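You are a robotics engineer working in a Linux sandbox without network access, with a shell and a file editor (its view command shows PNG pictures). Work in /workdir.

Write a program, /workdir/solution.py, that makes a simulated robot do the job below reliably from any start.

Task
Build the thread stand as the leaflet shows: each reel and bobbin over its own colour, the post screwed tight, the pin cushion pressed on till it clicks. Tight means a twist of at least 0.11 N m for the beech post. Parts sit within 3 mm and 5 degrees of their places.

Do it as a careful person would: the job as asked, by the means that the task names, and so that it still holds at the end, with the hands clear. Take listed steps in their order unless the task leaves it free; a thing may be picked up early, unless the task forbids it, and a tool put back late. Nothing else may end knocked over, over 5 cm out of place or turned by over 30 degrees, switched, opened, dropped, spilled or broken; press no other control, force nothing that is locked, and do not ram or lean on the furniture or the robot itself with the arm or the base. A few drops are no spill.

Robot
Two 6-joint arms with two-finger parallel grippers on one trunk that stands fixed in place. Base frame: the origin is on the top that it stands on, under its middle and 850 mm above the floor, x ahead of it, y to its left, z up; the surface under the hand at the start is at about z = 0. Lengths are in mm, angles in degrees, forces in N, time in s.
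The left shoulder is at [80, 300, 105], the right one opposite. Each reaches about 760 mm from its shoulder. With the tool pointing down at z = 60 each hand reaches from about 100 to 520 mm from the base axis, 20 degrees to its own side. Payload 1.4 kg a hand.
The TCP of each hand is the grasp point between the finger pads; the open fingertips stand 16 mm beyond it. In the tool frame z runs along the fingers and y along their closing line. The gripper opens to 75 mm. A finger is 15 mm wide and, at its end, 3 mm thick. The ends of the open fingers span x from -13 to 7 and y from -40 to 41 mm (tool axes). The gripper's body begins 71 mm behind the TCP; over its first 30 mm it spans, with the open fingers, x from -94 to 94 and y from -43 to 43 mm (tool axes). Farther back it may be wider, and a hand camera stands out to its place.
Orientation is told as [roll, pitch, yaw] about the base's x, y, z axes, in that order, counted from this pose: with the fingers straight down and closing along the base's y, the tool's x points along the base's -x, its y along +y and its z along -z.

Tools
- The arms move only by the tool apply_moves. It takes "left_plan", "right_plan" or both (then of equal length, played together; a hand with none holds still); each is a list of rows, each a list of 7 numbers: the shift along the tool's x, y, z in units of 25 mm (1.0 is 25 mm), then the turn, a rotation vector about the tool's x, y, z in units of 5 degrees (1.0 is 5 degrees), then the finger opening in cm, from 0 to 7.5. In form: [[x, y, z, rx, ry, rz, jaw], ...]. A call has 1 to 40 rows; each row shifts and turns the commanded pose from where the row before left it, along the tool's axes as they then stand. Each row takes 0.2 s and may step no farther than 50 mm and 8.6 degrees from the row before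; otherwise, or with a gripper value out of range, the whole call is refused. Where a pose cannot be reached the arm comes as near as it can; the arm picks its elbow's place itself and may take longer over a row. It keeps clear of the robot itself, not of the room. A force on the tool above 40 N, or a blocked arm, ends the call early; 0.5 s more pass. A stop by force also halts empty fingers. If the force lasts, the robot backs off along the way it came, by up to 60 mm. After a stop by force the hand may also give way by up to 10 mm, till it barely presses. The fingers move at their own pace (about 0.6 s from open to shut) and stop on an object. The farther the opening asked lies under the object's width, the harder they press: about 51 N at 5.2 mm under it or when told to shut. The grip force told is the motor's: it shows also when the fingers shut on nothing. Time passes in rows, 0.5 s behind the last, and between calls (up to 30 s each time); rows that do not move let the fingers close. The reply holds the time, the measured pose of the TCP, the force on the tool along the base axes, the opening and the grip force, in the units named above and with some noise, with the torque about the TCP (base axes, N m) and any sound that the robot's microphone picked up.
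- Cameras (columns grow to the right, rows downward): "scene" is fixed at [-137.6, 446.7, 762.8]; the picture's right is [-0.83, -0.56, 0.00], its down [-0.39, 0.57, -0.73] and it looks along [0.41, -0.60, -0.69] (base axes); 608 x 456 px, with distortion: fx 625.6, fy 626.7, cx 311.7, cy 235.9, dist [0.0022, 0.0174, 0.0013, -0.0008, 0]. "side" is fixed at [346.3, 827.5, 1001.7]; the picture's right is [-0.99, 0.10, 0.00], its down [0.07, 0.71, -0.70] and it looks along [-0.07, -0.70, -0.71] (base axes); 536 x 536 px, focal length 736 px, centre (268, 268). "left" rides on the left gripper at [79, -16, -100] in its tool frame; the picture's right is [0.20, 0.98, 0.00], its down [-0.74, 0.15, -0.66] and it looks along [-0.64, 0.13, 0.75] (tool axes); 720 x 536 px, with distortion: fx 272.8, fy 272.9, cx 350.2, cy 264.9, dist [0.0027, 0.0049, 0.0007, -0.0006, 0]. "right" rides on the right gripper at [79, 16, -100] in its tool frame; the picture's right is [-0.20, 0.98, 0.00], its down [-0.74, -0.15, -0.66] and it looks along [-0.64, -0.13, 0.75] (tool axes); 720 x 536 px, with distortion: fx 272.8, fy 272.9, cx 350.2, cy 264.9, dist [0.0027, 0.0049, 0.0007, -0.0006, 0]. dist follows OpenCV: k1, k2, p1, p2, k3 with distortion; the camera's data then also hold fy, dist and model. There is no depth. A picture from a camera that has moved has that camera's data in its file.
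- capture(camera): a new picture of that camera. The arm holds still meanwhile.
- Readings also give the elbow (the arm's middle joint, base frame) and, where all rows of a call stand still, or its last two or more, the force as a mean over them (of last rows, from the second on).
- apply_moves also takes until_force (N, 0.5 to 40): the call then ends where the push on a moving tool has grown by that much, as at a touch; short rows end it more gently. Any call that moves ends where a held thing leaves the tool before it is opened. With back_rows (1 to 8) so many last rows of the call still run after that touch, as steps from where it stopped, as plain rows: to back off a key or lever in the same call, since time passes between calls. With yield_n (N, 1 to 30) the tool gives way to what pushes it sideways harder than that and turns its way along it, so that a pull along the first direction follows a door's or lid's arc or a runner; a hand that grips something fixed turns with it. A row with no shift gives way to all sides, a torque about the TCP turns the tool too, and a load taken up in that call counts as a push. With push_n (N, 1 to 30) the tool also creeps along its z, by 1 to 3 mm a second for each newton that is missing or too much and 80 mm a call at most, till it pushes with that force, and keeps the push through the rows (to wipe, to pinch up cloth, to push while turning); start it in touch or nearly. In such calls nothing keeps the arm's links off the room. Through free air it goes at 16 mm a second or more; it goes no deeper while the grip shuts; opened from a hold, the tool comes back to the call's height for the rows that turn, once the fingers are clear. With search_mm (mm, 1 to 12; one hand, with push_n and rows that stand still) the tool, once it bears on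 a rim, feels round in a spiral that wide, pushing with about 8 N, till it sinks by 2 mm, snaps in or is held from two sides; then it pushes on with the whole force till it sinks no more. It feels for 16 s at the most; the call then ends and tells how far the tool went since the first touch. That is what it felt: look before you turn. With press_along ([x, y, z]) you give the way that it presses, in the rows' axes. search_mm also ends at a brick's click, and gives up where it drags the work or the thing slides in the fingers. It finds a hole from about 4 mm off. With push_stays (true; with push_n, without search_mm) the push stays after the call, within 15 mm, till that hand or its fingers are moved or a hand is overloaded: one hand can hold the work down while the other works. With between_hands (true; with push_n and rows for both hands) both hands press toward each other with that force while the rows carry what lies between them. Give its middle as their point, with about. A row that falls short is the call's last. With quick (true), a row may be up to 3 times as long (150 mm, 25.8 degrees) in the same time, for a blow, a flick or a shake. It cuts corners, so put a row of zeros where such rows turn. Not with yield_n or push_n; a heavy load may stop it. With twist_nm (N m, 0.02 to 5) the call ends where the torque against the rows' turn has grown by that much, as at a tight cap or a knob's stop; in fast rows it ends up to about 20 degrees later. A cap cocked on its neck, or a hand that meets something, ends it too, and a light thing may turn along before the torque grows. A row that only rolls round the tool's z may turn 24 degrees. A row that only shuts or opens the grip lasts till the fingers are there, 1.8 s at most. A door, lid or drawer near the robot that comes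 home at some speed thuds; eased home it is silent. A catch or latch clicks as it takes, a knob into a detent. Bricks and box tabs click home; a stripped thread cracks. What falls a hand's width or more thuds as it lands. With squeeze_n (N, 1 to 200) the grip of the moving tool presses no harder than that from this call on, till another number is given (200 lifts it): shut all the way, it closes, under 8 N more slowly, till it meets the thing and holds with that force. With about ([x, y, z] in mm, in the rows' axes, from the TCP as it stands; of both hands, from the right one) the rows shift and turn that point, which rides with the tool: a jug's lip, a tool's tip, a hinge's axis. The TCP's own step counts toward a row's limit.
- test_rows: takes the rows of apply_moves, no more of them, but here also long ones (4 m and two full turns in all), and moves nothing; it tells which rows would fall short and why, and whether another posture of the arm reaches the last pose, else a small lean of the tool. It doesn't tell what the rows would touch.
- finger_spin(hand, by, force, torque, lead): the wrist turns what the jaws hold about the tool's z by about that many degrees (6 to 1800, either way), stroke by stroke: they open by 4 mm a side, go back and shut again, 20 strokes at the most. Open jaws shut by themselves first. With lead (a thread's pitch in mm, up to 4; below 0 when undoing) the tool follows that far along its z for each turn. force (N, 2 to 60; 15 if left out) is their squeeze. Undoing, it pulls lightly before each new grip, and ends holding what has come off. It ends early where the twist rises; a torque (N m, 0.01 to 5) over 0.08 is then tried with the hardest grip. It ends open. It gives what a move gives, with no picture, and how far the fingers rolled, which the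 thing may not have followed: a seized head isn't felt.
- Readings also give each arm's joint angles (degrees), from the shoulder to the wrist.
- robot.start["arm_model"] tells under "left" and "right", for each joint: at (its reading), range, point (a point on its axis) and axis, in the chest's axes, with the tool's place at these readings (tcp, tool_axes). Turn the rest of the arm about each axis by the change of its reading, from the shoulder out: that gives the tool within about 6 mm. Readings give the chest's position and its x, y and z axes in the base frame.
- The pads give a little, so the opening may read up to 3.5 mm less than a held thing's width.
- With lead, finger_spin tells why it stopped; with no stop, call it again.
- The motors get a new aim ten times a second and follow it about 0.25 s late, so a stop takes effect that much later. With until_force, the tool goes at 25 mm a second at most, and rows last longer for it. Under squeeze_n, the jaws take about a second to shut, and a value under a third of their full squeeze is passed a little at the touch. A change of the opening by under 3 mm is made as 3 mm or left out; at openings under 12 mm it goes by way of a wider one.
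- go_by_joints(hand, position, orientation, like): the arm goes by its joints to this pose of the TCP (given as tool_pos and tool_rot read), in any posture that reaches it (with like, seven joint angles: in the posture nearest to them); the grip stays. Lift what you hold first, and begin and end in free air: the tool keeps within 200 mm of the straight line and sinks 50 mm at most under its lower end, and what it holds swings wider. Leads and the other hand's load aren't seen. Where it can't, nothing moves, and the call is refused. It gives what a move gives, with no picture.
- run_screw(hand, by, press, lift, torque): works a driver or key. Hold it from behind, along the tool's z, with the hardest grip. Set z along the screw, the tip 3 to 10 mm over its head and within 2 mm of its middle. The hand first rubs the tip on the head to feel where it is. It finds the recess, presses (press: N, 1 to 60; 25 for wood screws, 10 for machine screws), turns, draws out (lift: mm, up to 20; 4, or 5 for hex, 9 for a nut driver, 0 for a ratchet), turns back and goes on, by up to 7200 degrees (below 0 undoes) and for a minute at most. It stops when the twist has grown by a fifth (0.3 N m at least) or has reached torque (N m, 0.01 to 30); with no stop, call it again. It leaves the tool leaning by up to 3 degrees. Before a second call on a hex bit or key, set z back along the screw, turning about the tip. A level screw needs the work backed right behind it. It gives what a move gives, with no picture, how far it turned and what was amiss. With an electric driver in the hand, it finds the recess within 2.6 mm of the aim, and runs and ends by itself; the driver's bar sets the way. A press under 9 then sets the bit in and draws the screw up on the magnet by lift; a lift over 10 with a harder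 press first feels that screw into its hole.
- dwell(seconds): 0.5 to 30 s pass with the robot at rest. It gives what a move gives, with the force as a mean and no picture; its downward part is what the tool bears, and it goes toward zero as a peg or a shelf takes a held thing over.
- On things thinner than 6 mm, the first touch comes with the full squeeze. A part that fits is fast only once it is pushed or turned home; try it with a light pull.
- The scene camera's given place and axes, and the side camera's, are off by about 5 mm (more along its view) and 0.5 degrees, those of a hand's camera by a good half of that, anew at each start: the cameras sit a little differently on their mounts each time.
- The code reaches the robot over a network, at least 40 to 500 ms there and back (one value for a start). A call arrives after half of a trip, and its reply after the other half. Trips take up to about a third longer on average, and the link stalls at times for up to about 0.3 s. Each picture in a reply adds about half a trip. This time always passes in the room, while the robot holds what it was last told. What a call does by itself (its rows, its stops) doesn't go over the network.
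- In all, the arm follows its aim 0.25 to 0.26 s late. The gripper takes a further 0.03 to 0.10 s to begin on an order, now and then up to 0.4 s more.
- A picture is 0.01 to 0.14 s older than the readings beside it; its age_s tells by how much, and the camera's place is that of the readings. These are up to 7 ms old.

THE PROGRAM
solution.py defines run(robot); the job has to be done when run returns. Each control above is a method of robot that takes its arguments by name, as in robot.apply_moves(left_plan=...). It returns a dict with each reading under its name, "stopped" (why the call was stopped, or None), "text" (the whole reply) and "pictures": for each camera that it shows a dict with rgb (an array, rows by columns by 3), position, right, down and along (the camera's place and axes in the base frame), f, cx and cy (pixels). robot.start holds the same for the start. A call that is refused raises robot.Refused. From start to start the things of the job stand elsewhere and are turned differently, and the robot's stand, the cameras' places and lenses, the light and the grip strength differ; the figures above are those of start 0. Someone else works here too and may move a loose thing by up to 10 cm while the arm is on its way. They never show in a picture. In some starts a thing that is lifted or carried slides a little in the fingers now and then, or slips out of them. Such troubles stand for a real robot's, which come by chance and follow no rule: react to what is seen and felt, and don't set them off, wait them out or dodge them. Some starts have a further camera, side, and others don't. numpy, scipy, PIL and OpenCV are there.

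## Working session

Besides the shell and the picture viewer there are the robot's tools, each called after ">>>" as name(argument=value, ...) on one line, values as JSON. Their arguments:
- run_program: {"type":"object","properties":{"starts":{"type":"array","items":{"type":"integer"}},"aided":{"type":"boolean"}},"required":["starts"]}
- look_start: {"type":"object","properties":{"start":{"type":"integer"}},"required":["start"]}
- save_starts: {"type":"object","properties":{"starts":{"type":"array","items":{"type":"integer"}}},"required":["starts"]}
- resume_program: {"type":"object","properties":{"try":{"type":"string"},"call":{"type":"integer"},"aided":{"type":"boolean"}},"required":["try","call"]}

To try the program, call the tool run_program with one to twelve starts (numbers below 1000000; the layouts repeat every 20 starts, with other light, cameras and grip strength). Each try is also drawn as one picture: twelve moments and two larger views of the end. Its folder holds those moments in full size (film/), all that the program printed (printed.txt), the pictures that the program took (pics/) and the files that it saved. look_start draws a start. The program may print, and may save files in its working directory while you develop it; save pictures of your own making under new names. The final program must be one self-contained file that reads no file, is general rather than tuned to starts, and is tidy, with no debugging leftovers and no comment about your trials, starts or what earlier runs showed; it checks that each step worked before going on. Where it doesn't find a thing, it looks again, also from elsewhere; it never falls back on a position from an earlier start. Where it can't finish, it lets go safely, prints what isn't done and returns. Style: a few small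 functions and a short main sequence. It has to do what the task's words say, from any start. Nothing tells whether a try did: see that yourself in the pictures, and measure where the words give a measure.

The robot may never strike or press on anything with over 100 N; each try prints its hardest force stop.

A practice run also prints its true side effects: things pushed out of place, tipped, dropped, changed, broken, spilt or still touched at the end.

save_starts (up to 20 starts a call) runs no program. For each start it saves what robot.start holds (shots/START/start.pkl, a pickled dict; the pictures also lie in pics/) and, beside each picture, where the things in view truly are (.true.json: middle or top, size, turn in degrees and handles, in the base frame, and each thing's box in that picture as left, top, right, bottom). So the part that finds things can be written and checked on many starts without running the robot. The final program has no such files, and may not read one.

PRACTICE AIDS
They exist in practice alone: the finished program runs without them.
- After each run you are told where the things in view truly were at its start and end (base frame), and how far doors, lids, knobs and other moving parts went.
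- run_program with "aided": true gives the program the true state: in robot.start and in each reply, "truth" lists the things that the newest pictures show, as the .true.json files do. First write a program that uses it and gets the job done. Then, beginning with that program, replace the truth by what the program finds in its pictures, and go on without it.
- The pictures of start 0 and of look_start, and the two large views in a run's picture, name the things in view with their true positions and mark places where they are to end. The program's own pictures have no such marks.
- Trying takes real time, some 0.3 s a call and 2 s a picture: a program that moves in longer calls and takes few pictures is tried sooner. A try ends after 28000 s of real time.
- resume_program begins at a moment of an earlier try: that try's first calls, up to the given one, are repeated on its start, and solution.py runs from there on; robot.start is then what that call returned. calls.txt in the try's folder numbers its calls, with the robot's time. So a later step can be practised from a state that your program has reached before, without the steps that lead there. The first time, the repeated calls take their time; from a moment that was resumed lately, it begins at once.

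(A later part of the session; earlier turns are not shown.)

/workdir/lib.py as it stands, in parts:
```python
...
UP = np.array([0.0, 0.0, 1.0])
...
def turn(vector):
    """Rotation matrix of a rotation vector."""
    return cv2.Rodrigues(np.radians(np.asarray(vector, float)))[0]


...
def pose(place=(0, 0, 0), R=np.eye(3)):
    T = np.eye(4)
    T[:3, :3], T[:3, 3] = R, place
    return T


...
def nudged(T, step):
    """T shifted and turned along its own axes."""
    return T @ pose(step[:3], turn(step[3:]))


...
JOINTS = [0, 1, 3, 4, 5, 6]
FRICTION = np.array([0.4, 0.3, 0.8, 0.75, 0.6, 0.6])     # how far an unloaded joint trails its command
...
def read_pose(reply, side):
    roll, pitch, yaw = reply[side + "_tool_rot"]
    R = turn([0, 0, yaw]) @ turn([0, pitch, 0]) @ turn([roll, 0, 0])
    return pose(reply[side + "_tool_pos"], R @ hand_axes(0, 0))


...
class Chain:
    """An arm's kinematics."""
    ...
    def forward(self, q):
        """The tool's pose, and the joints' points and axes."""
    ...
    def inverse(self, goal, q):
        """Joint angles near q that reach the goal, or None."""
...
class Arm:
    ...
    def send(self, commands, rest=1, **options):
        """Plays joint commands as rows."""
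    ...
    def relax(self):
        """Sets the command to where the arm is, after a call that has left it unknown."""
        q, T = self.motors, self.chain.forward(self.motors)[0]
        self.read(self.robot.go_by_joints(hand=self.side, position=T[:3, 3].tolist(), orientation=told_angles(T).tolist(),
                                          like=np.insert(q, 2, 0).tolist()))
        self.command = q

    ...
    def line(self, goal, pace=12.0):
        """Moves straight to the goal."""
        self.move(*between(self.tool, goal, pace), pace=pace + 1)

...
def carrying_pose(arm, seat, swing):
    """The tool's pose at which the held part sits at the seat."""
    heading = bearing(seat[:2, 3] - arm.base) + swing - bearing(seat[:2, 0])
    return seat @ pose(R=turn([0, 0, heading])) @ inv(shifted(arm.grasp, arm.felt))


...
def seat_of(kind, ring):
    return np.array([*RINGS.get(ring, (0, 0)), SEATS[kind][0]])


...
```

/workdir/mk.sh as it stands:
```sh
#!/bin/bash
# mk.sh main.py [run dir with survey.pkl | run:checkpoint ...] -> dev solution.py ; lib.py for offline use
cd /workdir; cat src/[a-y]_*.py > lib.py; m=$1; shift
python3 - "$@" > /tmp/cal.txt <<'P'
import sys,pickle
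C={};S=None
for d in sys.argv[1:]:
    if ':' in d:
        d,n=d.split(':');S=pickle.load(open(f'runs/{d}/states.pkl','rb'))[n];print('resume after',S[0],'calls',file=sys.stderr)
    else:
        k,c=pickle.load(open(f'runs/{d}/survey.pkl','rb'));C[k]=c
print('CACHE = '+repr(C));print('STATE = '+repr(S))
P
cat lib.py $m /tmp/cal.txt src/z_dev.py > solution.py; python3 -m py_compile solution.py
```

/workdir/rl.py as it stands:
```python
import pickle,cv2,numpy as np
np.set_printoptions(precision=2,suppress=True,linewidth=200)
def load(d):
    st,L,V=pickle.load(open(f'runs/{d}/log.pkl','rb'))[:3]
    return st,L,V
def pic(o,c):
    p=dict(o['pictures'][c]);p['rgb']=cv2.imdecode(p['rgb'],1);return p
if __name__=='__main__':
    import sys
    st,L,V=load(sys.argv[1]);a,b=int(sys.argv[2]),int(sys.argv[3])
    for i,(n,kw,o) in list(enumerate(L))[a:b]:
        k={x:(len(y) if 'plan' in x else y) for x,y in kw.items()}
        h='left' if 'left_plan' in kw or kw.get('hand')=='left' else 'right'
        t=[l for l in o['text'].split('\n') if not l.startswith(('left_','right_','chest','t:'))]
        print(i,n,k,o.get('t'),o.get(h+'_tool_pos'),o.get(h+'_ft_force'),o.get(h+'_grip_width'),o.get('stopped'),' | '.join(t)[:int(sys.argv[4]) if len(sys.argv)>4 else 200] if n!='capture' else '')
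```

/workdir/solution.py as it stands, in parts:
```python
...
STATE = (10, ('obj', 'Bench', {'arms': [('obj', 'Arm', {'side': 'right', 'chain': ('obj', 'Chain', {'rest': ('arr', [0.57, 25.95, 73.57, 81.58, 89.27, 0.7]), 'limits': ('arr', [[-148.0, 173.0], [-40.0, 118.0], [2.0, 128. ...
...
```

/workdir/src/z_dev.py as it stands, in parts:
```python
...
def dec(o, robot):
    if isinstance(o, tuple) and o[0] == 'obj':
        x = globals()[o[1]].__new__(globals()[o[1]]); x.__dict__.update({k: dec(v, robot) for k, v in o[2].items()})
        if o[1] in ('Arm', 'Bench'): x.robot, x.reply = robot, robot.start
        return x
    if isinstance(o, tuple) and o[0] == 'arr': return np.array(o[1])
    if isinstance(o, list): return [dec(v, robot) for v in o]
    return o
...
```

>>> resume_program(try="015_start17", call=81, aided=true)

```text
start 17: the program ran to its end; ended at 462 s after 51 calls; force stops 0; side effects: ts pin2 is still touched; picture: runs/017_start17/film.png
truly, at the start (base frame, mm): stone stand foot middle [300.0, -50.0, 21.0], turned -90.0 degrees; brass spindle middle [345.0, 232.0, 53.0], turned -90.0 degrees; red cotton reel middle [335.0, -300.0, 25.0], turned -90.0 degrees; red machine bobbin middle [265.0, -250.0, 10.0], turned -90.0 degrees; brass spindle middle [345.0, 187.0, 53.0], turned -90.0 degrees; blue cotton reel middle [335.0, -198.0, 25.0], turned -90.0 degrees; blue machine bobbin middle [265.0, -352.0, 10.0], turned -90.0 degrees; brass spindle middle [345.0, 143.0, 53.0], turned -90.0 degrees; yellow cotton reel middle [335.0, -352.0, 25.0], turned -90.0 degrees; yellow machine bobbin middle [265.0, -199.0, 10.0], turned -90.0 degrees; brass spindle middle [345.0, 97.0, 53.0], turned -90.0 degrees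; green cotton reel middle [335.0, -249.0, 25.0], turned -90.0 degrees; green machine bobbin middle [265.0, -301.0, 10.0], turned -90.0 degrees; beech post middle [268.0, 210.0, 58.0], turned -90.0 degrees; purple pin cushion middle [268.0, 125.0, 22.0], turned -90.0 degrees; reel tray middle [300.0, -275.0, 6.0], turned -90.0 degrees
truly, at the end (base frame, mm): stone stand foot middle [300.0, -50.0, 21.0], turned -90.0 degrees; brass spindle middle [345.0, 233.0, 53.0], turned -90.0 degrees; red cotton reel middle [335.0, -300.0, 25.0], turned -90.0 degrees; red machine bobbin middle [265.0, -250.0, 10.0], turned -90.0 degrees; brass spindle middle [345.0, 188.0, 53.0], turned -90.0 degrees; blue cotton reel middle [335.0, -198.0, 25.0], turned -90.0 degrees; blue machine bobbin middle [265.0, -352.0, 10.0], turned -90.0 degrees; brass spindle middle [254.0, -92.0, 101.0], turned -126.0 degrees; yellow cotton reel middle [335.0, -352.0, 25.0], turned -90.0 degrees; yellow machine bobbin middle [265.0, -199.0, 10.0], turned -90.0 degrees; brass spindle middle [345.0, 98.0, 53.0], turned -90.0 degrees; green cotton reel middle [335.0, -249.0, 25.0], turned -90.0 degrees; green machine bobbin middle [265.0, -301.0, 10.0], turned -90.0 degrees; beech post middle [300.0, -50.0, 83.0], turned -141.0 degrees; purple pin cushion middle [268.0, 125.0, 22.0], turned -90.0 degrees; reel tray middle [300.0, -275.0, 6.0], turned -90.0 degrees
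[63.97 39.26 52.92 75.65 89.2  -2.1 ]
[[-0.02 -0.81 -4.37 -5.35  0.    0.01]
 [-7.7  -0.   -0.   -0.    3.97 -1.01]
 [ 0.   -7.35 -4.43 -0.13 -0.02  0.  ]]
[ 2.  -2.   2.5  2.5  2.   2. ] 4 mean [ 0.4  -0.28  0.68  0.69  0.64  0.72] sd same [0.05 0.05 0.32 0.22 0.11 0.07] sd all [0.04 0.11 0.46 0.21 0.09 0.11] tip sd [1.52 0.35 1.93]
[ 2.  -2.   2.5  2.5  2.   2. ] 12 mean [ 0.44 -0.41  1.05  0.4   0.52  0.64] sd same [0.07 0.06 0.3  0.19 0.13 0.07] sd all [0.08 0.16 0.34 0.23 0.11 0.07] tip sd [1.37 0.37 0.7 ]
[ 2.  -2.  -2.5 -2.5  2.   2. ] 4 mean [ 0.38 -0.73  0.24 -1.09  0.56  0.74] sd same [0.04 0.07 0.22 0.28 0.1  0.09] sd all [0.07 0.15 0.29 0.24 0.14 0.14] tip sd [0.93 0.43 1.98]
[ 2.  -2.  -2.5 -2.5  2.   2. ] 12 mean [ 0.56 -0.78  0.18 -0.93  0.63  0.72] sd same [0.02 0.06 0.25 0.23 0.1  0.1 ] sd all [0.07 0.18 0.31 0.24 0.08 0.11] tip sd [0.83 0.5  1.42]
[-2.  -2.   2.5 -2.5 -2.  -2. ] 8 mean [-0.2  -0.79  2.34 -1.36 -0.56 -0.3 ] sd same [0.05 0.05 0.49 0.37 0.13 0.09] sd all [0.06 0.12 0.56 0.35 0.13 0.09] tip sd [0.66 0.18 1.95]
[-2.  -2.  -2.5  2.5 -2.  -2. ] 8 mean [-0.17 -1.37  1.3  -0.23 -0.49 -0.27] sd same [0.05 0.05 0.12 0.12 0.08 0.1 ] sd all [0.06 0.13 0.28 0.19 0.1  0.09] tip sd [0.44 0.29 1.48]
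```

```bash
cd /workdir && cat > drift.py <<'E'
from lib import *
from rl import *
import sys
class Rb: pass
d=sys.argv[1]
st,L,V,SE,S=pickle.load(open(f'runs/{d}/log.pkl','rb'))
ch={h:Chain(st,h) for h in('left','right')}
rows=[]
for i,h,m0,c0,c1,m1,T,n in S:
    o=L[i][2];F=np.array(o[h+'_ft_force']);M=np.array(o[h+'_ft_torque'])
    T,P,A=ch[h].forward(m1)
    tau=np.array([a@(np.cross((T[:3,3]-p)/1000,F)+M) for p,a in zip(P,A)])
    rows.append((i,h,c1-m1,tau))
    print(i,h[0],n,'lag',(c1-m1),'tau',tau)
E
python3 drift.py 017_start17; python3 -c "
from rl import *
st,L,V=load('017_start17');print(L[5][2]['text']);print(L[5][1])"
```

```text
0 l 6 lag [ 0.26  1.14 -1.44  0.97  0.25 -0.13] tau [ 0.39  0.45  1.16  0.84 -0.19  0.07]
1 l 17 lag [ 0.08  1.26 -1.48  1.19 -0.2  -0.52] tau [-0.2   0.46  0.91  0.77  0.07  0.03]
3 l 8 lag [-0.39  0.15 -0.8  -0.81 -0.62 -0.59] tau [-0.    0.71  1.23  0.99  0.03  0.01]
4 l 8 lag [-0.48  0.22 -1.   -0.49 -0.85 -0.78] tau [-0.03  0.6   0.76  0.5  -0.    0.02]
5 l 8 lag [-0.36  0.28 -0.97 -0.67 -0.65 -0.76] tau [-0.54  0.91  1.15  0.74  0.19  0.03]
6 l 8 lag [-0.34  0.24 -0.21 -1.1  -0.54 -0.74] tau [-0.    0.79  1.33  1.07  0.05  0.05]
7 l 8 lag [-0.42  0.21  0.36 -0.82 -0.61 -0.59] tau [ 0.1   0.15  0.28  0.26 -0.02  0.01]
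8 l 8 lag [-0.41  0.41 -0.82 -0.67 -0.58 -0.86] tau [ 0.03  0.53  1.1   0.98 -0.02  0.07]
9 l 8 lag [-0.37  0.24 -0.98 -0.37 -0.69 -0.58] tau [ 0.04  0.23  0.77  0.79 -0.   -0.01]
10 l 8 lag [-0.44  0.49 -0.98 -0.62 -0.62 -0.85] tau [-0.08  0.92  1.11  0.7   0.02  0.04]
11 l 16 lag [-0.56  0.29 -0.54 -0.62 -0.72 -0.66] tau [-0.22  0.81  1.    0.66  0.14  0.01]
12 l 16 lag [-0.44  0.27 -0.82 -0.52 -0.42 -0.65] tau [ 0.39  0.47  0.63  0.44 -0.16  0.08]
13 l 16 lag [-0.45  0.31 -0.93 -0.85 -0.45 -0.75] tau [-0.13  0.8   1.39  1.14  0.08  0.02]
14 l 16 lag [-0.35  0.43 -1.38 -0.32 -0.41 -0.55] tau [-0.01  0.55  0.96  0.78 -0.01  0.06]
15 l 16 lag [-0.55  0.42 -1.04 -0.27 -0.6  -0.6 ] tau [-0.19  0.47  0.66  0.48  0.07 -0.01]
16 l 16 lag [-0.31  0.32 -0.82 -0.23 -0.4  -0.74] tau [ 0.26  0.38  0.68  0.56 -0.08  0.03]
17 l 16 lag [-0.4   0.52 -1.19 -0.07 -0.52 -0.57] tau [ 0.28  0.36  0.33  0.14 -0.1   0.07]
18 l 16 lag [-0.47  0.77 -1.71 -0.28 -0.61 -0.64] tau [-0.01  0.96  1.48  1.11  0.03  0.07]
19 l 8 lag [-0.34  0.57 -0.31  0.78 -0.47 -0.66] tau [ 0.5  -0.01  0.16  0.19 -0.14  0.08]
20 l 8 lag [-0.41  0.76 -0.53  1.4  -0.54 -0.63] tau [ 0.02 -0.26 -0.16 -0.03  0.03  0.06]
21 l 8 lag [-0.35  0.66 -0.81  1.48 -0.44 -0.57] tau [ 0.01 -0.21 -0.36 -0.32  0.05  0.01]
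22 l 8 lag [-0.29  0.68 -0.23  1.08 -0.69 -0.81] tau [ 0.7  -0.08 -0.23 -0.23 -0.24  0.09]
23 l 8 lag [-0.5   1.01  0.06  0.96 -0.77 -1.03] tau [ 0.07 -0.28 -0.18 -0.03 -0.05  0.04]
24 l 8 lag [-0.37  0.75 -0.14  1.02 -0.47 -0.66] tau [ 0.46  0.08 -0.23 -0.35 -0.18  0.08]
25 l 8 lag [-0.31  0.52 -0.06  1.18 -0.38 -0.69] tau [ 0.16 -0.17 -0.3  -0.24 -0.07  0.05]
26 l 8 lag [-0.47  0.89  0.09  0.81 -0.72 -0.86] tau [-0.01  0.11  0.27  0.26  0.02  0.04]
27 l 16 lag [-0.53  0.65 -0.01  0.99 -0.7  -0.84] tau [ 0.05 -0.58 -0.29  0.06  0.    0.01]
28 l 16 lag [-0.5   0.62 -0.17  0.98 -0.65 -0.62] tau [ 0.41 -0.4  -0.48 -0.3  -0.14  0.08]
29 l 16 lag [-0.47  0.6   0.03  0.51 -0.45 -0.59] tau [ 0.54  0.29  0.74  0.69 -0.17  0.09]
30 l 16 lag [-0.51  0.74 -0.6   1.09 -0.65 -0.63] tau [-0.1   0.05  0.16  0.15  0.06  0.04]
31 l 16 lag [-0.59  0.61  0.23  0.77 -0.69 -0.91] tau [ 0.15 -0.46 -0.51 -0.32 -0.05  0.03]
32 l 16 lag [-0.71  1.02  0.14  0.69 -0.7  -0.76] tau [ 0.41 -0.04  0.21  0.27 -0.15  0.12]
33 l 16 lag [-0.6   0.93 -0.39  1.19 -0.61 -0.71] tau [ 0.14 -0.32 -0.28 -0.12 -0.03  0.05]
34 l 16 lag [-0.56  1.04 -0.65  1.22 -0.57 -0.71] tau [ 0.19 -0.35 -0.3  -0.12 -0.05  0.06]
35 l 12 lag [ 0.2   0.73 -1.89  1.15  0.51  0.27] tau [-0.58  0.46  0.96  0.79  0.21 -0.06]
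36 l 12 lag [ 0.15  0.65 -1.39  0.74  0.37  0.12] tau [-0.56  0.72  1.01  0.68  0.2  -0.07]
37 l 12 lag [ 0.1   0.76 -1.91  1.04  0.42  0.37] tau [-0.15  0.93  1.44  1.04  0.04 -0.  ]
38 l 12 lag [ 0.25  0.8  -2.76  1.74  0.71  0.31] tau [-0.29  0.33  0.64  0.48  0.13 -0.08]
39 l 12 lag [ 0.31  0.78 -2.66  1.6   0.7   0.34] tau [-0.29  0.53  1.    0.8   0.09 -0.07]
40 l 12 lag [ 0.18  0.67 -2.18  1.3   0.55  0.31] tau [-0.01  0.74  1.31  1.03 -0.01 -0.02]
41 l 12 lag [ 0.16  1.06 -2.7   1.52  0.47  0.22] tau [-0.2   0.99  1.1   0.58  0.05 -0.06]
42 l 12 lag [ 0.25  0.88 -3.24  1.83  0.73  0.43] tau [-0.03  0.9   1.08  0.63 -0.05 -0.02]
43 l 12 lag [ 0.17  1.29 -1.3   0.2   0.49  0.14] tau [-0.04 -0.3  -0.22 -0.02  0.02 -0.05]
44 l 12 lag [ 0.21  1.2  -1.42  0.31  0.53  0.38] tau [ 0.09 -0.35 -0.39 -0.22 -0.04 -0.03]
45 l 12 lag [ 0.23  1.21 -1.14  0.02  0.62  0.3 ] tau [-0.25  0.17  0.2   0.14  0.08 -0.04]
46 l 12 lag [ 0.1   1.32 -1.44  0.32  0.39  0.17] tau [-0.16 -0.1  -0.06  0.03  0.08 -0.08]
47 l 12 lag [ 0.17  1.52 -1.78  0.56  0.34  0.31] tau [-0.18 -0.08  0.23  0.34  0.08 -0.07]
48 l 12 lag [ 0.17  1.42 -1.39  0.37  0.54  0.37] tau [-0.05 -0.12 -0.19 -0.13 -0.01 -0.05]
49 l 12 lag [ 0.27  1.56 -1.17  0.18  0.63  0.2 ] tau [-0.56 -0.53 -0.39 -0.07  0.21 -0.09]
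50 l 12 lag [ 0.06  1.42 -0.74 -0.09  0.37  0.28] tau [-0.06 -0.28  0.07  0.3  -0.01 -0.04]
t: 304.7
left_tool_pos: [249.1, -92.3, 113.3]
left_tool_rot: [0.1, -10.8, -65.7]
left_ft_force: [-0.3, 3.1, -2.2]
left_ft_torque: [0.02, 0.01, 0.07]
left_grip_width: 4.6
left_gripper_force: 55.1
left_joint angles: [64.4, 38.9, 0.0, 54.0, 76.3, 89.8, -1.4]
left_elbow: [140.0, 132.0, 310.0]
right_tool_pos: [282.7, -406.4, 202.9]
right_tool_rot: [-1.9, -16.0, -22.8]
right_ft_force: [-1.0, 0.6, -0.3]
right_ft_torque: [0.0, 0.05, -0.04]
right_grip_width: 40.9
right_gripper_force: 0.0
right_joint angles: [-24.3, -8.0, 0.0, 93.4, 78.5, 91.4, -1.4]
right_elbow: [45.0, -293.2, 366.0]
left joints allow a turn about the tool's z of: [120.0, -120.0]
chest position: [-0.1, 0.0, 104.7]
chest axes: [[1.0, 0.0, 0.0], [0.0, 1.0, 0.0], [0.0, 0.0, 1.0]]
{'left_plan': [[0.3619487042411083, -0.2316734389537328, -0.14621855875380618, -0.15194769207275688, 0.30538241613171957, -0.005524642945022821, 0.0], [0.36919986557971585, -0.21598316077761978, -0.14541325645146286, -0.16243495196421143, 0.2992864439188356, 0.0006687376029189729, 0.0], [0.0, 0.0, 0.0, 5.9163575751829595e-22, 1.0646503253852488e-23, 1.2820970777316454e-21, 0.0], [0.0, 0.0, 0.0, 5.9163575751829595e-22, 1.0646503253852488e-23, 1.2820970777316454e-21, 0.0], [-0.18684451134918958, 0.10527541386893517, 0.07006804381805125, 0.08252462927760654, -0.14885377238928987, -0.0010850245605180417, 0.0], [-0.18516148467878338, 0.10919814458974883, 0.07032764574865893, 0.07992029564280657, -0.15042730854592873, 0.00043886843413718684, 0.0], [-0.18339027332395857, 0.11310693388817299, 0.07052997460906794, 0.0772983038839087, -0.15195142318776483, 0.001987233500880848, 0.0], [-0.18153146414472077, 0.11699890689516451, 0.07067424475768178, 0.07465968799977256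, -0.15342546097840476, 0.003559875818466357, 0.0], [0.0, 0.0, 0.0, 0.0, 0.0, 0.0, 0.0]]}
```

```bash
cd /workdir && tail -3 runs/017_start17/calls.txt | cut -c1-400; cat > drift2.py <<'E'
from lib import *
from rl import *
import sys
d=sys.argv[1]
st,L,V,SE,S=pickle.load(open(f'runs/{d}/log.pkl','rb'))
h='left';ch=Chain(st,h)
def lags(rule):
    T=None;out=[]
    for i,(n,kw,o) in enumerate(L):
        if n=='go_by_joints': T=read_pose({h+'_tool_pos':kw['position'],h+'_tool_rot':kw['orientation']},h)
        if h+'_plan' in kw and T is not None:
            for r in kw[h+'_plan']: T=rule(T,np.array(r))
            q=ch.inverse(read_pose(o,h),np.array(o[h+'_joint angles'])[JOINTS]);out.append(ch.inverse(T,q)-q)
    return np.array(out)
sc=np.array([25,25,25,5,5,5])
rules={'plain':lambda T,r:nudged(T,r[:6]*sc),'r2':lambda T,r:nudged(T,r[:6].round(2)*sc),'r3':lambda T,r:nudged(T,r[:6].round(3)*sc),
'turnfirst':lambda T,r:T@pose(R=turn(r[3:6]*5))@pose(r[:3]*25),'screw':lambda T,r:T@pose(R=turn(r[3:6]*2.5))@pose(r[:3]*25)@pose(R=turn(r[3:6]*2.5))}
for k,f in rules.items():
    print(k);print(lags(f).reshape(-1,8,6).mean(1))
E
python3 drift2.py 017_start17
```

```text
130 454.7 s apply_moves
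131 458.1 s apply_moves
132 461.6 s apply_moves
plain
[[-0.4   0.28 -0.68 -0.69 -0.64 -0.72]
 [-0.44  0.41 -1.05 -0.4  -0.52 -0.64]
 [-0.38  0.73 -0.24  1.09 -0.56 -0.74]
 [-0.56  0.78 -0.18  0.93 -0.63 -0.72]
 [ 0.2   0.79 -2.34  1.36  0.56  0.3 ]
 [ 0.17  1.37 -1.3   0.23  0.49  0.27]]
r2
[[ -0.43   0.59  -1.35  -0.15  -0.64  -0.56]
 [ -1.05   0.65  -2.8    1.63  -1.32  -0.7 ]
 [ -1.61   0.89  -2.84   4.33  -2.09  -1.26]
 [ -2.57   4.37  -9.95   9.13  -2.35  -1.55]
 [ -1.7    5.76 -15.36  11.49  -1.03  -0.45]
 [ -1.37   4.08 -10.14   7.14  -0.6   -0.8 ]]
r3
[[-0.4   0.29 -0.68 -0.7  -0.66 -0.72]
 [-0.45  0.4  -0.91 -0.53 -0.55 -0.64]
 [-0.4   0.72 -0.07  0.92 -0.63 -0.73]
 [-0.57  0.78 -0.03  0.77 -0.74 -0.71]
 [ 0.19  0.81 -2.24  1.22  0.43  0.32]
 [ 0.17  1.37 -1.17  0.07  0.36  0.33]]
turnfirst
[[-0.32  0.69 -1.93  0.15 -0.63 -0.64]
 [-0.21  1.55 -4.44  1.85 -0.47 -0.42]
 [ 0.13 -1.23 -0.27  3.07 -0.45 -0.24]
 [ 0.31 -6.03  5.41  2.14 -0.45  0.13]
 [ 1.17 -7.87  5.39  2.28  0.76  1.25]
 [ 0.86 -8.17  8.19  0.28  0.63  0.94]]
screw
[[-0.36  0.48 -1.3  -0.27 -0.64 -0.68]
 [-0.33  0.96 -2.7   0.71 -0.49 -0.53]
 [-0.13 -0.27 -0.21  2.06 -0.51 -0.5 ]
 [-0.14 -2.73  2.84  1.41 -0.54 -0.31]
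 [ 0.66 -3.69  1.86  1.63  0.65  0.75]
 [ 0.49 -3.58  3.86  0.02  0.56  0.58]]
```

```bash
cd /workdir && cat > x9.py <<'E'
VERBOSE = False
def run(robot):
    b = dec(STATE[1], robot); arm = b.arms[1]
    part = sorted([p for p in b.parts if p.kind == 'spindle'], key=lambda p: p.pose[1, 3])[1]; arm.held = part
    seat = seat_of('spindle', 'blue'); entry = seat + UP * 18
    rng = np.random.default_rng(0)
    over = lambda h: carrying_pose(arm, b.stand.pose @ pose(entry + UP * h), 0)
    for j, s, back, n in ((3, 1, 1.5, 4), (3, -1, 1.5, 4), (3, 1, 1.5, 12), (3, -1, 1.5, 12), (2, 1, 1.5, 8), (2, -1, 1.5, 8), (0, 1, 1.0, 6), (0, -1, 1.0, 6), (3, 1, 0, 3), (3, -1, 0, 3), (2, 1, 0, 3), (2, -1, 0, 3), (0, 1, 0, 3), (0, -1, 0, 3)):
        arm.line(over(45)); arm.line(over(35)); E = []; R = []; e = np.eye(6)[j] * s; f = FRICTION[j]
        for i in range(7):
            arm.relax(); m = arm.motors
            q = m + e * (rng.uniform(-0.3, 0.3) if back else rng.uniform(0.1, 0.4))
            a = q - e * (back + f) if back else m
            arm.send([a] * 3 * bool(back) + [a + (q + e * f - a) * (k + 1) / n for k in range(n)], rest=1)
            E.append(arm.motors - q); m = arm.motors
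            arm.relax(); R.append(arm.motors - m)
        E = np.array(E); R = np.array(R)
        print(j, s, back, n, 'err', E[:, j] * s, 'sd', E.std(0)[:4], 'mean', E.mean(0)[:4], 'relax', R.mean(0)[:4], R.std(0)[:4])
E
./mk.sh x9.py 015_start17:held
```

```text
resume after 10 calls
```

>>> resume_program(try="015_start17", call=81, aided=true)

```text
start 17: the program ran to its end; ended at 780 s after 322 calls; force stops 0; side effects: ts pin2 is still touched; picture: runs/018_start17/film.png
truly, at the start (base frame, mm): stone stand foot middle [300.0, -50.0, 21.0], turned -90.0 degrees; brass spindle middle [345.0, 232.0, 53.0], turned -90.0 degrees; red cotton reel middle [335.0, -300.0, 25.0], turned -90.0 degrees; red machine bobbin middle [265.0, -250.0, 10.0], turned -90.0 degrees; brass spindle middle [345.0, 187.0, 53.0], turned -90.0 degrees; blue cotton reel middle [335.0, -198.0, 25.0], turned -90.0 degrees; blue machine bobbin middle [265.0, -352.0, 10.0], turned -90.0 degrees; brass spindle middle [345.0, 143.0, 53.0], turned -90.0 degrees; yellow cotton reel middle [335.0, -352.0, 25.0], turned -90.0 degrees; yellow machine bobbin middle [265.0, -199.0, 10.0], turned -90.0 degrees; brass spindle middle [345.0, 97.0, 53.0], turned -90.0 degrees; green cotton reel middle [335.0, -249.0, 25.0], turned -90.0 degrees; green machine bobbin middle [265.0, -301.0, 10.0], turned -90.0 degrees; beech post middle [268.0, 210.0, 58.0], turned -90.0 degrees; purple pin cushion middle [268.0, 125.0, 22.0], turned -90.0 degrees; reel tray middle [300.0, -275.0, 6.0], turned -90.0 degrees
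truly, at the end (base frame, mm): stone stand foot middle [300.0, -50.0, 21.0], turned -90.0 degrees; brass spindle middle [345.0, 233.0, 53.0], turned -90.0 degrees; red cotton reel middle [335.0, -300.0, 25.0], turned -90.0 degrees; red machine bobbin middle [265.0, -250.0, 10.0], turned -90.0 degrees; brass spindle middle [345.0, 188.0, 53.0], turned -90.0 degrees; blue cotton reel middle [335.0, -198.0, 25.0], turned -90.0 degrees; blue machine bobbin middle [265.0, -352.0, 10.0], turned -90.0 degrees; brass spindle middle [259.0, -93.0, 101.0], turned -134.0 degrees; yellow cotton reel middle [335.0, -352.0, 25.0], turned -90.0 degrees; yellow machine bobbin middle [265.0, -199.0, 10.0], turned -90.0 degrees; brass spindle middle [345.0, 98.0, 53.0], turned -90.0 degrees; green cotton reel middle [335.0, -249.0, 25.0], turned -90.0 degrees; green machine bobbin middle [265.0, -301.0, 10.0], turned -90.0 degrees; beech post middle [300.0, -50.0, 83.0], turned -141.0 degrees; purple pin cushion middle [268.0, 125.0, 22.0], turned -90.0 degrees; reel tray middle [300.0, -275.0, 6.0], turned -90.0 degrees
3 1 1.5 4 err [-0.18  0.38  0.11  0.11  0.35  0.28  0.21] sd [0.04 0.06 0.13 0.18] mean [ 0.   -0.04  0.05  0.18] relax [ 0.01  0.04 -0.07  0.12] [0.03 0.08 0.13 0.07]
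3 -1 1.5 4 err [-0.01  0.07 -0.12  0.03 -0.11  0.16  0.43] sd [0.04 0.06 0.11 0.17] mean [-0.   -0.01  0.02 -0.06] relax [ 0.   -0.    0.01 -0.05] [0.02 0.09 0.15 0.15]
3 1 1.5 12 err [ 0.35  0.94 -0.1  -0.05  0.61 -0.07  0.4 ] sd [0.03 0.06 0.13 0.37] mean [-0.04  0.06 -0.05  0.3 ] relax [ 0.02 -0.05  0.1  -0.09] [0.01 0.08 0.13 0.1 ]
3 -1 1.5 12 err [ 0.01 -0.01  0.42 -0.03 -0.01  0.5   0.32] sd [0.04 0.07 0.06 0.22] mean [ 0.03  0.01  0.05 -0.17] relax [-0.03  0.    0.   -0.02] [0.01 0.08 0.13 0.11]
2 1 1.5 8 err [0.52 0.8  0.61 1.13 0.56 0.74 1.  ] sd [0.06 0.06 0.21 0.05] mean [-0.02 -0.03  0.77 -0.06] relax [ 0.01  0.    0.   -0.  ] [0.03 0.02 0.03 0.02]
2 -1 1.5 8 err [ 0.13  0.13 -0.11  0.    0.52 -0.02  0.21] sd [0.05 0.03 0.19 0.03] mean [ 0.01  0.01 -0.12  0.02] relax [-0.01  0.    0.01  0.01] [0.02 0.05 0.09 0.07]
0 1 1.0 6 err [0.01 0.04 0.03 0.03 0.   0.04 0.  ] sd [0.01 0.03 0.07 0.05] mean [ 0.02 -0.01  0.02 -0.01] relax [-0.06  0.03 -0.04  0.03] [0.01 0.07 0.12 0.08]
0 -1 1.0 6 err [-0.03 -0.02  0.07  0.06 -0.    0.03 -0.04] sd [0.04 0.07 0.13 0.08] mean [-0.01  0.01 -0.02  0.02] relax [ 0.06  0.   -0.    0.  ] [0.01 0.02 0.03 0.01]
3 1 0 3 err [ 0.61  0.73  0.46  0.04  0.55 -0.05  0.4 ] sd [0.04 0.1  0.19 0.27] mean [-0.01  0.02  0.18  0.39] relax [ 0.01 -0.02  0.02 -0.01] [0.02 0.06 0.08 0.08]
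3 -1 0 3 err [ 0.45  0.58  0.42  0.68 -0.16  0.57  0.63] sd [0.04 0.06 0.1  0.26] mean [ 0.01 -0.05  0.11 -0.45] relax [-0.03  0.03 -0.05  0.04] [0.02 0.08 0.15 0.11]
2 1 0 3 err [1.18 0.02 0.26 0.51 0.12 0.47 0.36] sd [0.06 0.08 0.35 0.09] mean [-0.01  0.    0.42 -0.01] relax [ 0.01  0.    0.   -0.  ] [0.02 0.01 0.03 0.02]
2 -1 0 3 err [-0.12  0.25  0.03  0.07  0.14  0.51  0.13] sd [0.04 0.09 0.18 0.09] mean [ 0.01 -0.   -0.14  0.06] relax [-0.02 -0.02  0.06 -0.03] [0.02 0.02 0.04 0.02]
0 1 0 3 err [-0.03 -0.05 -0.05  0.07 -0.04  0.01  0.02] sd [0.04 0.04 0.08 0.05] mean [-0.01  0.02 -0.04  0.03] relax [-0.07 -0.    0.02 -0.02] [0.01 0.01 0.03 0.02]
0 -1 0 3 err [ 0.01  0.03  0.05  0.01  0.   -0.02 -0.08] sd [0.04 0.03 0.09 0.06] mean [ 0.    0.    0.02 -0.01] relax [ 0.07 -0.01  0.02 -0.01] [0.01 0.03 0.06 0.03]
```

```bash
cd /workdir && python3 -c "
from lib import *
from rl import *
st,L,V=load('018_start17');ch=Chain(st,'left')
for i in list(range(2,24))+list(range(94,110)):
    n,kw,o=L[i];q=ch.inverse(read_pose(o,'left'),np.array(o['left_joint angles'])[JOINTS]);print(i,n[:5],o['t'],o['left_tool_pos'],o['left_tool_rot'],o['left_joint angles'],q,o['right_tool_pos'],o['right_tool_rot'])
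"
```

```text
2 go_by 296.3 [254.1, -95.1, 118.9] [-0.1, -11.0, -66.1] [63.9, 40.5, 0.0, 50.0, 78.4, 89.5, -2.2] [63.85 40.73 49.64 78.64 89.47 -2.21] [282.5, -406.2, 202.7] [-1.9, -16.0, -22.8]
3 apply 298.8 [253.9, -94.9, 118.8] [-0.1, -11.0, -66.2] [63.9, 40.6, 0.0, 50.0, 78.5, 89.5, -2.2] [63.86 40.62 49.85 78.54 89.46 -2.29] [282.5, -406.3, 202.8] [-1.9, -16.0, -22.8]
4 go_by 299.8 [253.7, -95.0, 118.8] [-0.1, -10.9, -66.2] [63.9, 40.6, 0.0, 50.0, 78.5, 89.5, -2.2] [63.89 40.78 49.58 78.75 89.47 -2.26] [282.5, -406.3, 202.8] [-1.9, -16.0, -22.8]
5 go_by 300.8 [253.7, -95.0, 118.8] [-0.1, -10.9, -66.2] [63.9, 40.6, 0.0, 50.0, 78.5, 89.5, -2.2] [63.89 40.78 49.58 78.75 89.47 -2.26] [282.6, -406.3, 202.8] [-1.9, -16.0, -22.8]
6 apply 303.3 [253.1, -93.5, 118.9] [-0.1, -10.6, -66.2] [63.9, 40.6, 0.0, 49.9, 78.8, 89.5, -2.2] [63.88 40.67 49.75 79.   89.48 -2.27] [282.7, -406.3, 202.7] [-1.9, -16.0, -22.8]
7 go_by 304.3 [252.9, -93.5, 119.0] [-0.1, -10.6, -66.2] [63.9, 40.6, 0.0, 50.0, 78.8, 89.5, -2.2] [63.9  40.64 49.76 79.   89.48 -2.25] [282.7, -406.3, 202.7] [-1.9, -16.0, -22.8]
8 go_by 305.3 [252.9, -93.5, 119.0] [-0.1, -10.6, -66.2] [63.9, 40.6, 0.0, 50.0, 78.8, 89.5, -2.2] [63.9  40.64 49.76 79.   89.48 -2.25] [282.7, -406.3, 202.8] [-1.9, -16.0, -22.8]
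9 apply 307.7 [253.2, -94.6, 119.6] [-0.1, -10.9, -66.2] [63.9, 40.6, 0.0, 49.8, 78.7, 89.5, -2.2] [63.92 40.64 49.63 78.84 89.47 -2.23] [282.8, -406.3, 202.8] [-1.9, -16.0, -22.8]
10 go_by 308.8 [252.7, -94.1, 119.6] [-0.1, -10.8, -66.2] [63.9, 40.6, 0.0, 49.8, 78.9, 89.5, -2.2] [63.96 40.55 49.78 78.88 89.48 -2.2 ] [282.9, -406.3, 202.9] [-1.8, -16.1, -22.8]
11 go_by 309.8 [252.8, -94.1, 119.6] [-0.1, -10.8, -66.2] [63.9, 40.6, 0.0, 49.8, 78.9, 89.5, -2.2] [63.94 40.57 49.75 78.89 89.48 -2.21] [282.9, -406.4, 202.9] [-1.8, -16.1, -22.8]
12 apply 312.2 [252.9, -95.0, 119.7] [0.0, -11.0, -66.3] [64.0, 40.6, 0.0, 49.8, 78.7, 89.5, -2.2] [64.02 40.57 49.73 78.71 89.57 -2.23] [283.0, -406.4, 203.0] [-1.8, -16.1, -22.8]
13 go_by 313.2 [252.9, -94.7, 119.6] [-0.1, -10.9, -66.2] [64.0, 40.6, 0.0, 49.8, 78.7, 89.5, -2.2] [63.96 40.62 49.66 78.83 89.48 -2.19] [283.0, -406.4, 203.0] [-1.8, -16.1, -22.8]
14 go_by 314.4 [252.9, -94.7, 119.6] [-0.1, -10.9, -66.2] [64.0, 40.6, 0.0, 49.8, 78.7, 89.5, -2.2] [63.96 40.62 49.66 78.83 89.48 -2.19] [283.0, -406.4, 203.0] [-1.8, -16.1, -22.8]
15 apply 316.8 [251.9, -92.3, 119.4] [-0.1, -10.3, -66.3] [64.0, 40.6, 0.0, 49.8, 79.4, 89.5, -2.2] [63.96 40.59 49.75 79.36 89.49 -2.3 ] [283.1, -406.4, 203.1] [-1.8, -16.1, -22.8]
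16 go_by 317.8 [251.9, -92.1, 119.5] [-0.1, -10.2, -66.2] [64.0, 40.6, 0.0, 49.8, 79.4, 89.5, -2.2] [63.94 40.69 49.57 79.55 89.51 -2.21] [283.1, -406.5, 203.1] [-1.8, -16.1, -22.8]
17 go_by 318.8 [251.9, -92.1, 119.5] [-0.1, -10.2, -66.2] [64.0, 40.6, 0.0, 49.8, 79.4, 89.5, -2.2] [63.94 40.69 49.57 79.55 89.51 -2.21] [283.2, -406.5, 203.1] [-1.8, -16.1, -22.8]
18 apply 321.2 [250.8, -89.5, 119.5] [-0.1, -9.6, -66.2] [63.9, 40.6, 0.0, 49.7, 80.1, 89.5, -2.2] [63.93 40.59 49.73 80.08 89.53 -2.23] [283.2, -406.5, 203.1] [-1.8, -16.1, -22.8]
19 go_by 322.3 [250.7, -89.3, 119.6] [-0.1, -9.5, -66.2] [63.9, 40.6, 0.0, 49.7, 80.1, 89.5, -2.2] [63.94 40.67 49.58 80.26 89.53 -2.23] [283.2, -406.4, 203.2] [-1.8, -16.1, -22.8]
20 go_by 323.3 [250.7, -89.3, 119.6] [-0.1, -9.5, -66.2] [63.9, 40.6, 0.0, 49.7, 80.1, 89.5, -2.2] [63.94 40.67 49.58 80.26 89.53 -2.23] [283.2, -406.4, 203.2] [-1.8, -16.1, -22.8]
21 apply 325.8 [250.8, -88.4, 119.8] [-0.1, -9.3, -66.2] [63.9, 40.6, 0.0, 49.7, 80.4, 89.5, -2.3] [63.88 40.72 49.45 80.53 89.53 -2.29] [283.3, -406.4, 203.2] [-1.8, -16.2, -22.8]
22 go_by 326.9 [250.5, -88.1, 119.7] [-0.1, -9.2, -66.2] [63.9, 40.6, 0.0, 49.7, 80.5, 89.5, -2.2] [63.9  40.72 49.48 80.61 89.54 -2.27] [283.3, -406.4, 203.2] [-1.8, -16.2, -22.8]
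23 apply 328.3 [252.3, -96.8, 137.0] [-0.7, -12.2, -66.1] [63.9, 40.8, 0.0, 45.3, 81.6, 88.9, -2.1] [63.91 41.01 44.91 81.9  88.84 -2.14] [283.3, -406.5, 203.3] [-1.8, -16.2, -22.8]
94 go_by 455.7 [253.2, -97.1, 121.5] [-0.3, -11.6, -66.1] [64.0, 40.4, 0.0, 49.7, 78.3, 89.2, -2.1] [63.98 40.55 49.35 78.51 89.28 -2.07] [285.0, -407.1, 203.6] [-1.7, -16.4, -22.7]
95 apply 458.9 [253.0, -94.9, 119.0] [-0.4, -11.0, -66.0] [63.9, 40.4, 0.0, 50.3, 78.3, 89.2, -2.1] [63.85 40.52 49.98 78.52 89.19 -2.11] [285.2, -407.0, 203.6] [-1.7, -16.4, -22.7]
96 go_by 459.9 [252.9, -95.0, 119.0] [-0.4, -11.0, -66.0] [63.9, 40.4, 0.0, 50.2, 78.3, 89.2, -2.1] [63.86 40.53 49.96 78.53 89.2  -2.09] [285.2, -407.0, 203.6] [-1.7, -16.4, -22.7]
97 go_by 461.0 [252.9, -95.0, 119.0] [-0.4, -11.0, -66.0] [63.9, 40.4, 0.0, 50.2, 78.3, 89.2, -2.1] [63.86 40.53 49.96 78.53 89.2  -2.09] [285.2, -407.0, 203.6] [-1.7, -16.4, -22.7]
98 apply 464.3 [251.8, -92.2, 115.2] [-0.4, -10.1, -66.0] [63.9, 40.4, 0.0, 51.2, 78.3, 89.2, -2.1] [63.85 40.52 50.85 78.54 89.23 -2.11] [285.2, -407.0, 203.6] [-1.7, -16.4, -22.7]
99 go_by 465.3 [251.8, -92.2, 115.1] [-0.4, -10.1, -66.0] [63.9, 40.4, 0.0, 51.2, 78.3, 89.2, -2.1] [63.85 40.52 50.89 78.51 89.23 -2.11] [285.2, -407.0, 203.6] [-1.7, -16.4, -22.7]
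100 go_by 466.3 [251.8, -92.2, 115.1] [-0.4, -10.1, -66.0] [63.9, 40.4, 0.0, 51.2, 78.3, 89.2, -2.1] [63.85 40.52 50.89 78.51 89.23 -2.11] [285.2, -407.0, 203.6] [-1.7, -16.4, -22.7]
101 apply 469.5 [250.8, -90.7, 113.2] [-0.5, -9.7, -66.0] [63.8, 40.4, 0.0, 51.6, 78.3, 89.2, -2.1] [63.84 40.35 51.62 78.36 89.14 -2.12] [285.2, -407.0, 203.6] [-1.7, -16.4, -22.6]
102 go_by 470.5 [250.7, -90.8, 113.2] [-0.4, -9.7, -66.0] [63.9, 40.4, 0.0, 51.6, 78.3, 89.2, -2.1] [63.9  40.36 51.6  78.36 89.25 -2.06] [285.2, -407.0, 203.6] [-1.7, -16.4, -22.7]
103 go_by 471.6 [250.7, -90.8, 113.2] [-0.4, -9.7, -66.0] [63.9, 40.4, 0.0, 51.6, 78.3, 89.2, -2.1] [63.9  40.36 51.6  78.36 89.25 -2.06] [285.2, -407.0, 203.6] [-1.7, -16.4, -22.6]
104 apply 474.8 [249.1, -88.0, 108.5] [-0.4, -8.7, -66.1] [63.9, 40.4, 0.0, 52.8, 78.2, 89.2, -2.1] [63.94 40.39 52.66 78.27 89.28 -2.13] [285.3, -407.0, 203.6] [-1.7, -16.4, -22.6]
105 go_by 475.8 [249.2, -87.9, 108.5] [-0.5, -8.7, -66.1] [63.9, 40.4, 0.0, 52.8, 78.2, 89.2, -2.1] [63.89 40.38 52.67 78.27 89.17 -2.18] [285.3, -407.0, 203.6] [-1.7, -16.4, -22.6]
106 go_by 476.9 [249.2, -87.9, 108.4] [-0.5, -8.7, -66.1] [63.9, 40.4, 0.0, 52.8, 78.2, 89.2, -2.1] [63.89 40.37 52.71 78.24 89.17 -2.18] [285.3, -407.0, 203.6] [-1.7, -16.4, -22.6]
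107 apply 480.1 [249.2, -86.9, 106.8] [-0.5, -8.4, -66.0] [63.8, 40.4, 0.0, 53.2, 78.1, 89.2, -2.1] [63.83 40.4  53.05 78.18 89.19 -2.14] [285.3, -407.0, 203.6] [-1.7, -16.4, -22.6]
108 go_by 481.2 [249.1, -87.0, 106.9] [-0.5, -8.4, -66.0] [63.9, 40.4, 0.0, 53.2, 78.1, 89.2, -2.1] [63.85 40.42 52.99 78.21 89.19 -2.12] [285.3, -407.0, 203.6] [-1.7, -16.4, -22.6]
109 go_by 482.2 [249.1, -87.0, 106.9] [-0.5, -8.4, -66.0] [63.9, 40.4, 0.0, 53.2, 78.1, 89.2, -2.1] [63.85 40.42 52.99 78.21 89.19 -2.12] [285.3, -407.0, 203.6] [-1.7, -16.4, -22.6]
```

```bash
cd /workdir && python3 -c "
from lib import *
from rl import *
st,L,V,SE,S=pickle.load(open('runs/018_start17/log.pkl','rb'));ch=Chain(st,'left')
rd=lambda i:np.array(L[i][2]['left_joint angles'])[JOINTS]
S=[s for s in S if L[s[0]-1][0]=='go_by_joints' and L[s[0]+1][0]=='go_by_joints']
for k,(j, s, back, n) in enumerate(((3, 1, 1.5, 4), (3, -1, 1.5, 4), (3, 1, 1.5, 12), (3, -1, 1.5, 12), (2, 1, 1.5, 8), (2, -1, 1.5, 8), (0, 1, 1.0, 6), (0, -1, 1.0, 6), (3, 1, 0, 3), (3, -1, 0, 3), (2, 1, 0, 3), (2, -1, 0, 3), (0, 1, 0, 3), (0, -1, 0, 3))):
    G=S[7*k:7*k+7];lag=np.array([(g[4]-rd(g[0]))[j]*s for g in G]);push=np.array([(g[4]-rd(g[0]-1))[j]*s for g in G]);dq=np.array([rd(g[0])-rd(g[0]-1) for g in G])
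    print(j,s,back,n,'lag',lag,lag.std().round(2),'push',push,'dq',dq[:,j]*s,'others',np.abs(dq).max(0))
D=np.array([ch.inverse(read_pose(o,'left'),rd(i))-rd(i) for i,(n,k,o) in enumerate(L)]);print(D.mean(0),D.std(0))
for i in range(0,len(L),40): print(L[i][2]['t'],L[i][2]['right_joint angles'],L[i][2]['right_tool_pos'])
print(st['arm_model']['left'])
"
```

```text
3 1 1.5 4 lag [0.97 0.56 0.78 0.65 0.36 0.45 0.67] 0.19 push [1.07 0.86 0.68 0.45 1.06 1.15 0.97] dq [ 0.1  0.3 -0.1 -0.2  0.7  0.7  0.3] others [0.1 0.1 0.2 0.7 0.  0.1]
3 -1 1.5 4 lag [0.5  0.61 0.71 0.72 0.64 0.56 0.19] 0.17 push [0.7  0.71 0.81 0.92 0.24 0.76 0.29] dq [ 0.2  0.1  0.1  0.2 -0.4  0.2  0.1] others [0.1 0.  0.  0.4 0.1 0. ]
3 1 1.5 12 lag [0.55 0.   1.04 0.95 0.37 0.84 0.57] 0.33 push [0.95 0.7  0.94 0.95 0.77 0.74 0.47] dq [ 0.4  0.7 -0.1  0.   0.4 -0.1 -0.1] others [0.1 0.1 0.3 0.7 0.  0. ]
3 -1 1.5 12 lag [0.65 0.61 0.07 0.62 0.61 0.2  0.4 ] 0.22 push [0.35 0.81 0.87 0.62 0.51 0.9  1.  ] dq [-0.3  0.2  0.8 -0.  -0.1  0.7  0.6] others [0.1 0.  0.4 0.8 0.  0. ]
2 1 1.5 8 lag [-0.03 -0.35  0.2  -0.47  0.09 -0.08 -0.31] 0.23 push [0.57 0.65 0.6  0.73 0.49 0.72 0.69] dq [0.6 1.  0.4 1.2 0.4 0.8 1. ] others [0.1 0.1 1.2 0.1 0.  0. ]
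2 -1 1.5 8 lag [0.75 0.81 1.11 0.95 0.3  0.83 0.71] 0.23 push [0.85 0.91 1.21 1.15 0.8  0.93 0.91] dq [0.1 0.1 0.1 0.2 0.5 0.1 0.2] others [0.1 0.  0.5 0.1 0.  0. ]
0 1 1.0 6 lag [0.4  0.28 0.37 0.32 0.36 0.34 0.35] 0.03 push [0.4  0.28 0.27 0.62 0.16 0.44 0.15] dq [ 0.   0.  -0.1  0.3 -0.2  0.1 -0.2] others [0.3 0.1 0.1 0.  0.  0. ]
0 -1 1.0 6 lag [0.47 0.48 0.33 0.39 0.4  0.37 0.47] 0.05 push [0.67 0.58 0.33 0.59 0.2  0.27 0.17] dq [ 0.2  0.1 -0.   0.2 -0.2 -0.1 -0.3] others [0.3 0.  0.  0.  0.  0. ]
3 1 0 3 lag [0.31 0.15 0.32 0.92 0.17 0.87 0.42] 0.29 push [1.01 1.05 1.12 0.92 1.17 0.87 0.92] dq [0.7 0.9 0.8 0.  1.  0.  0.5] others [0.  0.  0.6 1.  0.  0.1]
3 -1 0 3 lag [0.06 0.15 0.37 0.06 0.7  0.06 0.05] 0.23 push [0.86 0.85 1.07 0.76 0.9  0.76 0.75] dq [0.8 0.7 0.7 0.7 0.2 0.7 0.7] others [0.1 0.  0.1 0.8 0.  0. ]
2 1 0 3 lag [-0.4   0.5   0.49  0.03  0.57  0.25  0.34] 0.31 push [1.1  1.2  0.79 1.13 0.77 0.85 1.04] dq [1.5 0.7 0.3 1.1 0.2 0.6 0.7] others [0.1 0.1 1.5 0.1 0.  0. ]
2 -1 0 3 lag [1.23 0.77 1.23 0.89 1.12 0.72 0.8 ] 0.21 push [1.53 1.47 1.33 1.49 1.42 1.42 1.5 ] dq [0.3 0.7 0.1 0.6 0.3 0.7 0.7] others [0.  0.1 0.7 0.2 0.  0. ]
0 1 0 3 lag [0.4  0.39 0.45 0.35 0.37 0.44 0.36] 0.04 push [0.6  0.69 0.75 0.75 0.57 0.74 0.76] dq [0.2 0.3 0.3 0.4 0.2 0.3 0.4] others [0.4 0.1 0.1 0.  0.  0. ]
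0 -1 0 3 lag [0.4  0.37 0.39 0.44 0.44 0.38 0.44] 0.03 push [0.8  0.47 0.79 0.84 0.84 0.58 0.84] dq [0.4 0.1 0.4 0.4 0.4 0.2 0.4] others [0.4 0.1 0.  0.  0.  0. ]
[-0.01  0.06 -0.18  0.12 -0.01 -0.02] [0.03 0.07 0.12 0.08 0.04 0.03]
294.1 [-24.3, -8.1, 0.0, 93.5, 78.5, 91.5, -1.4] [282.3, -406.2, 202.6]
353.2 [-24.3, -7.9, 0.0, 93.2, 78.4, 91.3, -1.5] [283.7, -406.6, 203.5]
428.6 [-24.3, -7.8, 0.0, 93.1, 78.3, 91.2, -1.6] [284.8, -407.0, 203.7]
501.1 [-24.3, -7.8, 0.0, 93.0, 78.3, 91.2, -1.6] [285.4, -407.0, 203.6]
568.9 [-24.3, -7.7, 0.0, 93.0, 78.2, 91.1, -1.7] [285.7, -407.0, 203.5]
627.3 [-24.3, -7.7, 0.0, 93.0, 78.2, 91.1, -1.7] [285.7, -406.9, 203.6]
677.7 [-24.3, -7.7, 0.0, 93.0, 78.2, 91.0, -1.7] [285.8, -406.9, 203.5]
728.1 [-24.3, -7.7, 0.0, 93.0, 78.2, 91.0, -1.7] [285.9, -406.8, 203.5]
778.3 [-24.3, -7.7, 0.0, 93.0, 78.2, 91.0, -1.7] [285.9, -406.8, 203.5]
{'at': [0.56, 25.24, 0.0, 76.25, 79.21, 89.39, 0.83], 'range': [[-148.0, 173.0], [-88.0, 118.0], [0.0, 0.0], [2.0, 175.0], [-88.0, 88.0], [2.0, 178.0], [-118.0, 118.0]], 'point': [[60.0, 300.0, -40.9], [80.0, 299.8, 0.0], [80.0, 299.8, 0.0], [192.6, 298.7, 238.8], [444.6, 296.2, 248.8], [483.2, 295.8, 174.3], [443.2, 295.8, 139.5]], 'axis': [[0.0, 0.0, -1.0], [0.0099, 1.0, 0.0], [0.0, 0.0, 0.0], [0.0099, 1.0, 0.0], [0.0099, 1.0, 0.0], [0.9999, -0.0099, -0.0123], [0.0124, 0.0106, 0.9999]], 'slides': [False, False, False, False, False, False, False], 'tcp': [397.6, 294.3, 9.1], 'tool_axes': [[-0.9999, -0.0046, 0.0124], [-0.0047, 0.9999, -0.0105], [-0.0124, -0.0106, -0.9999]]}
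```

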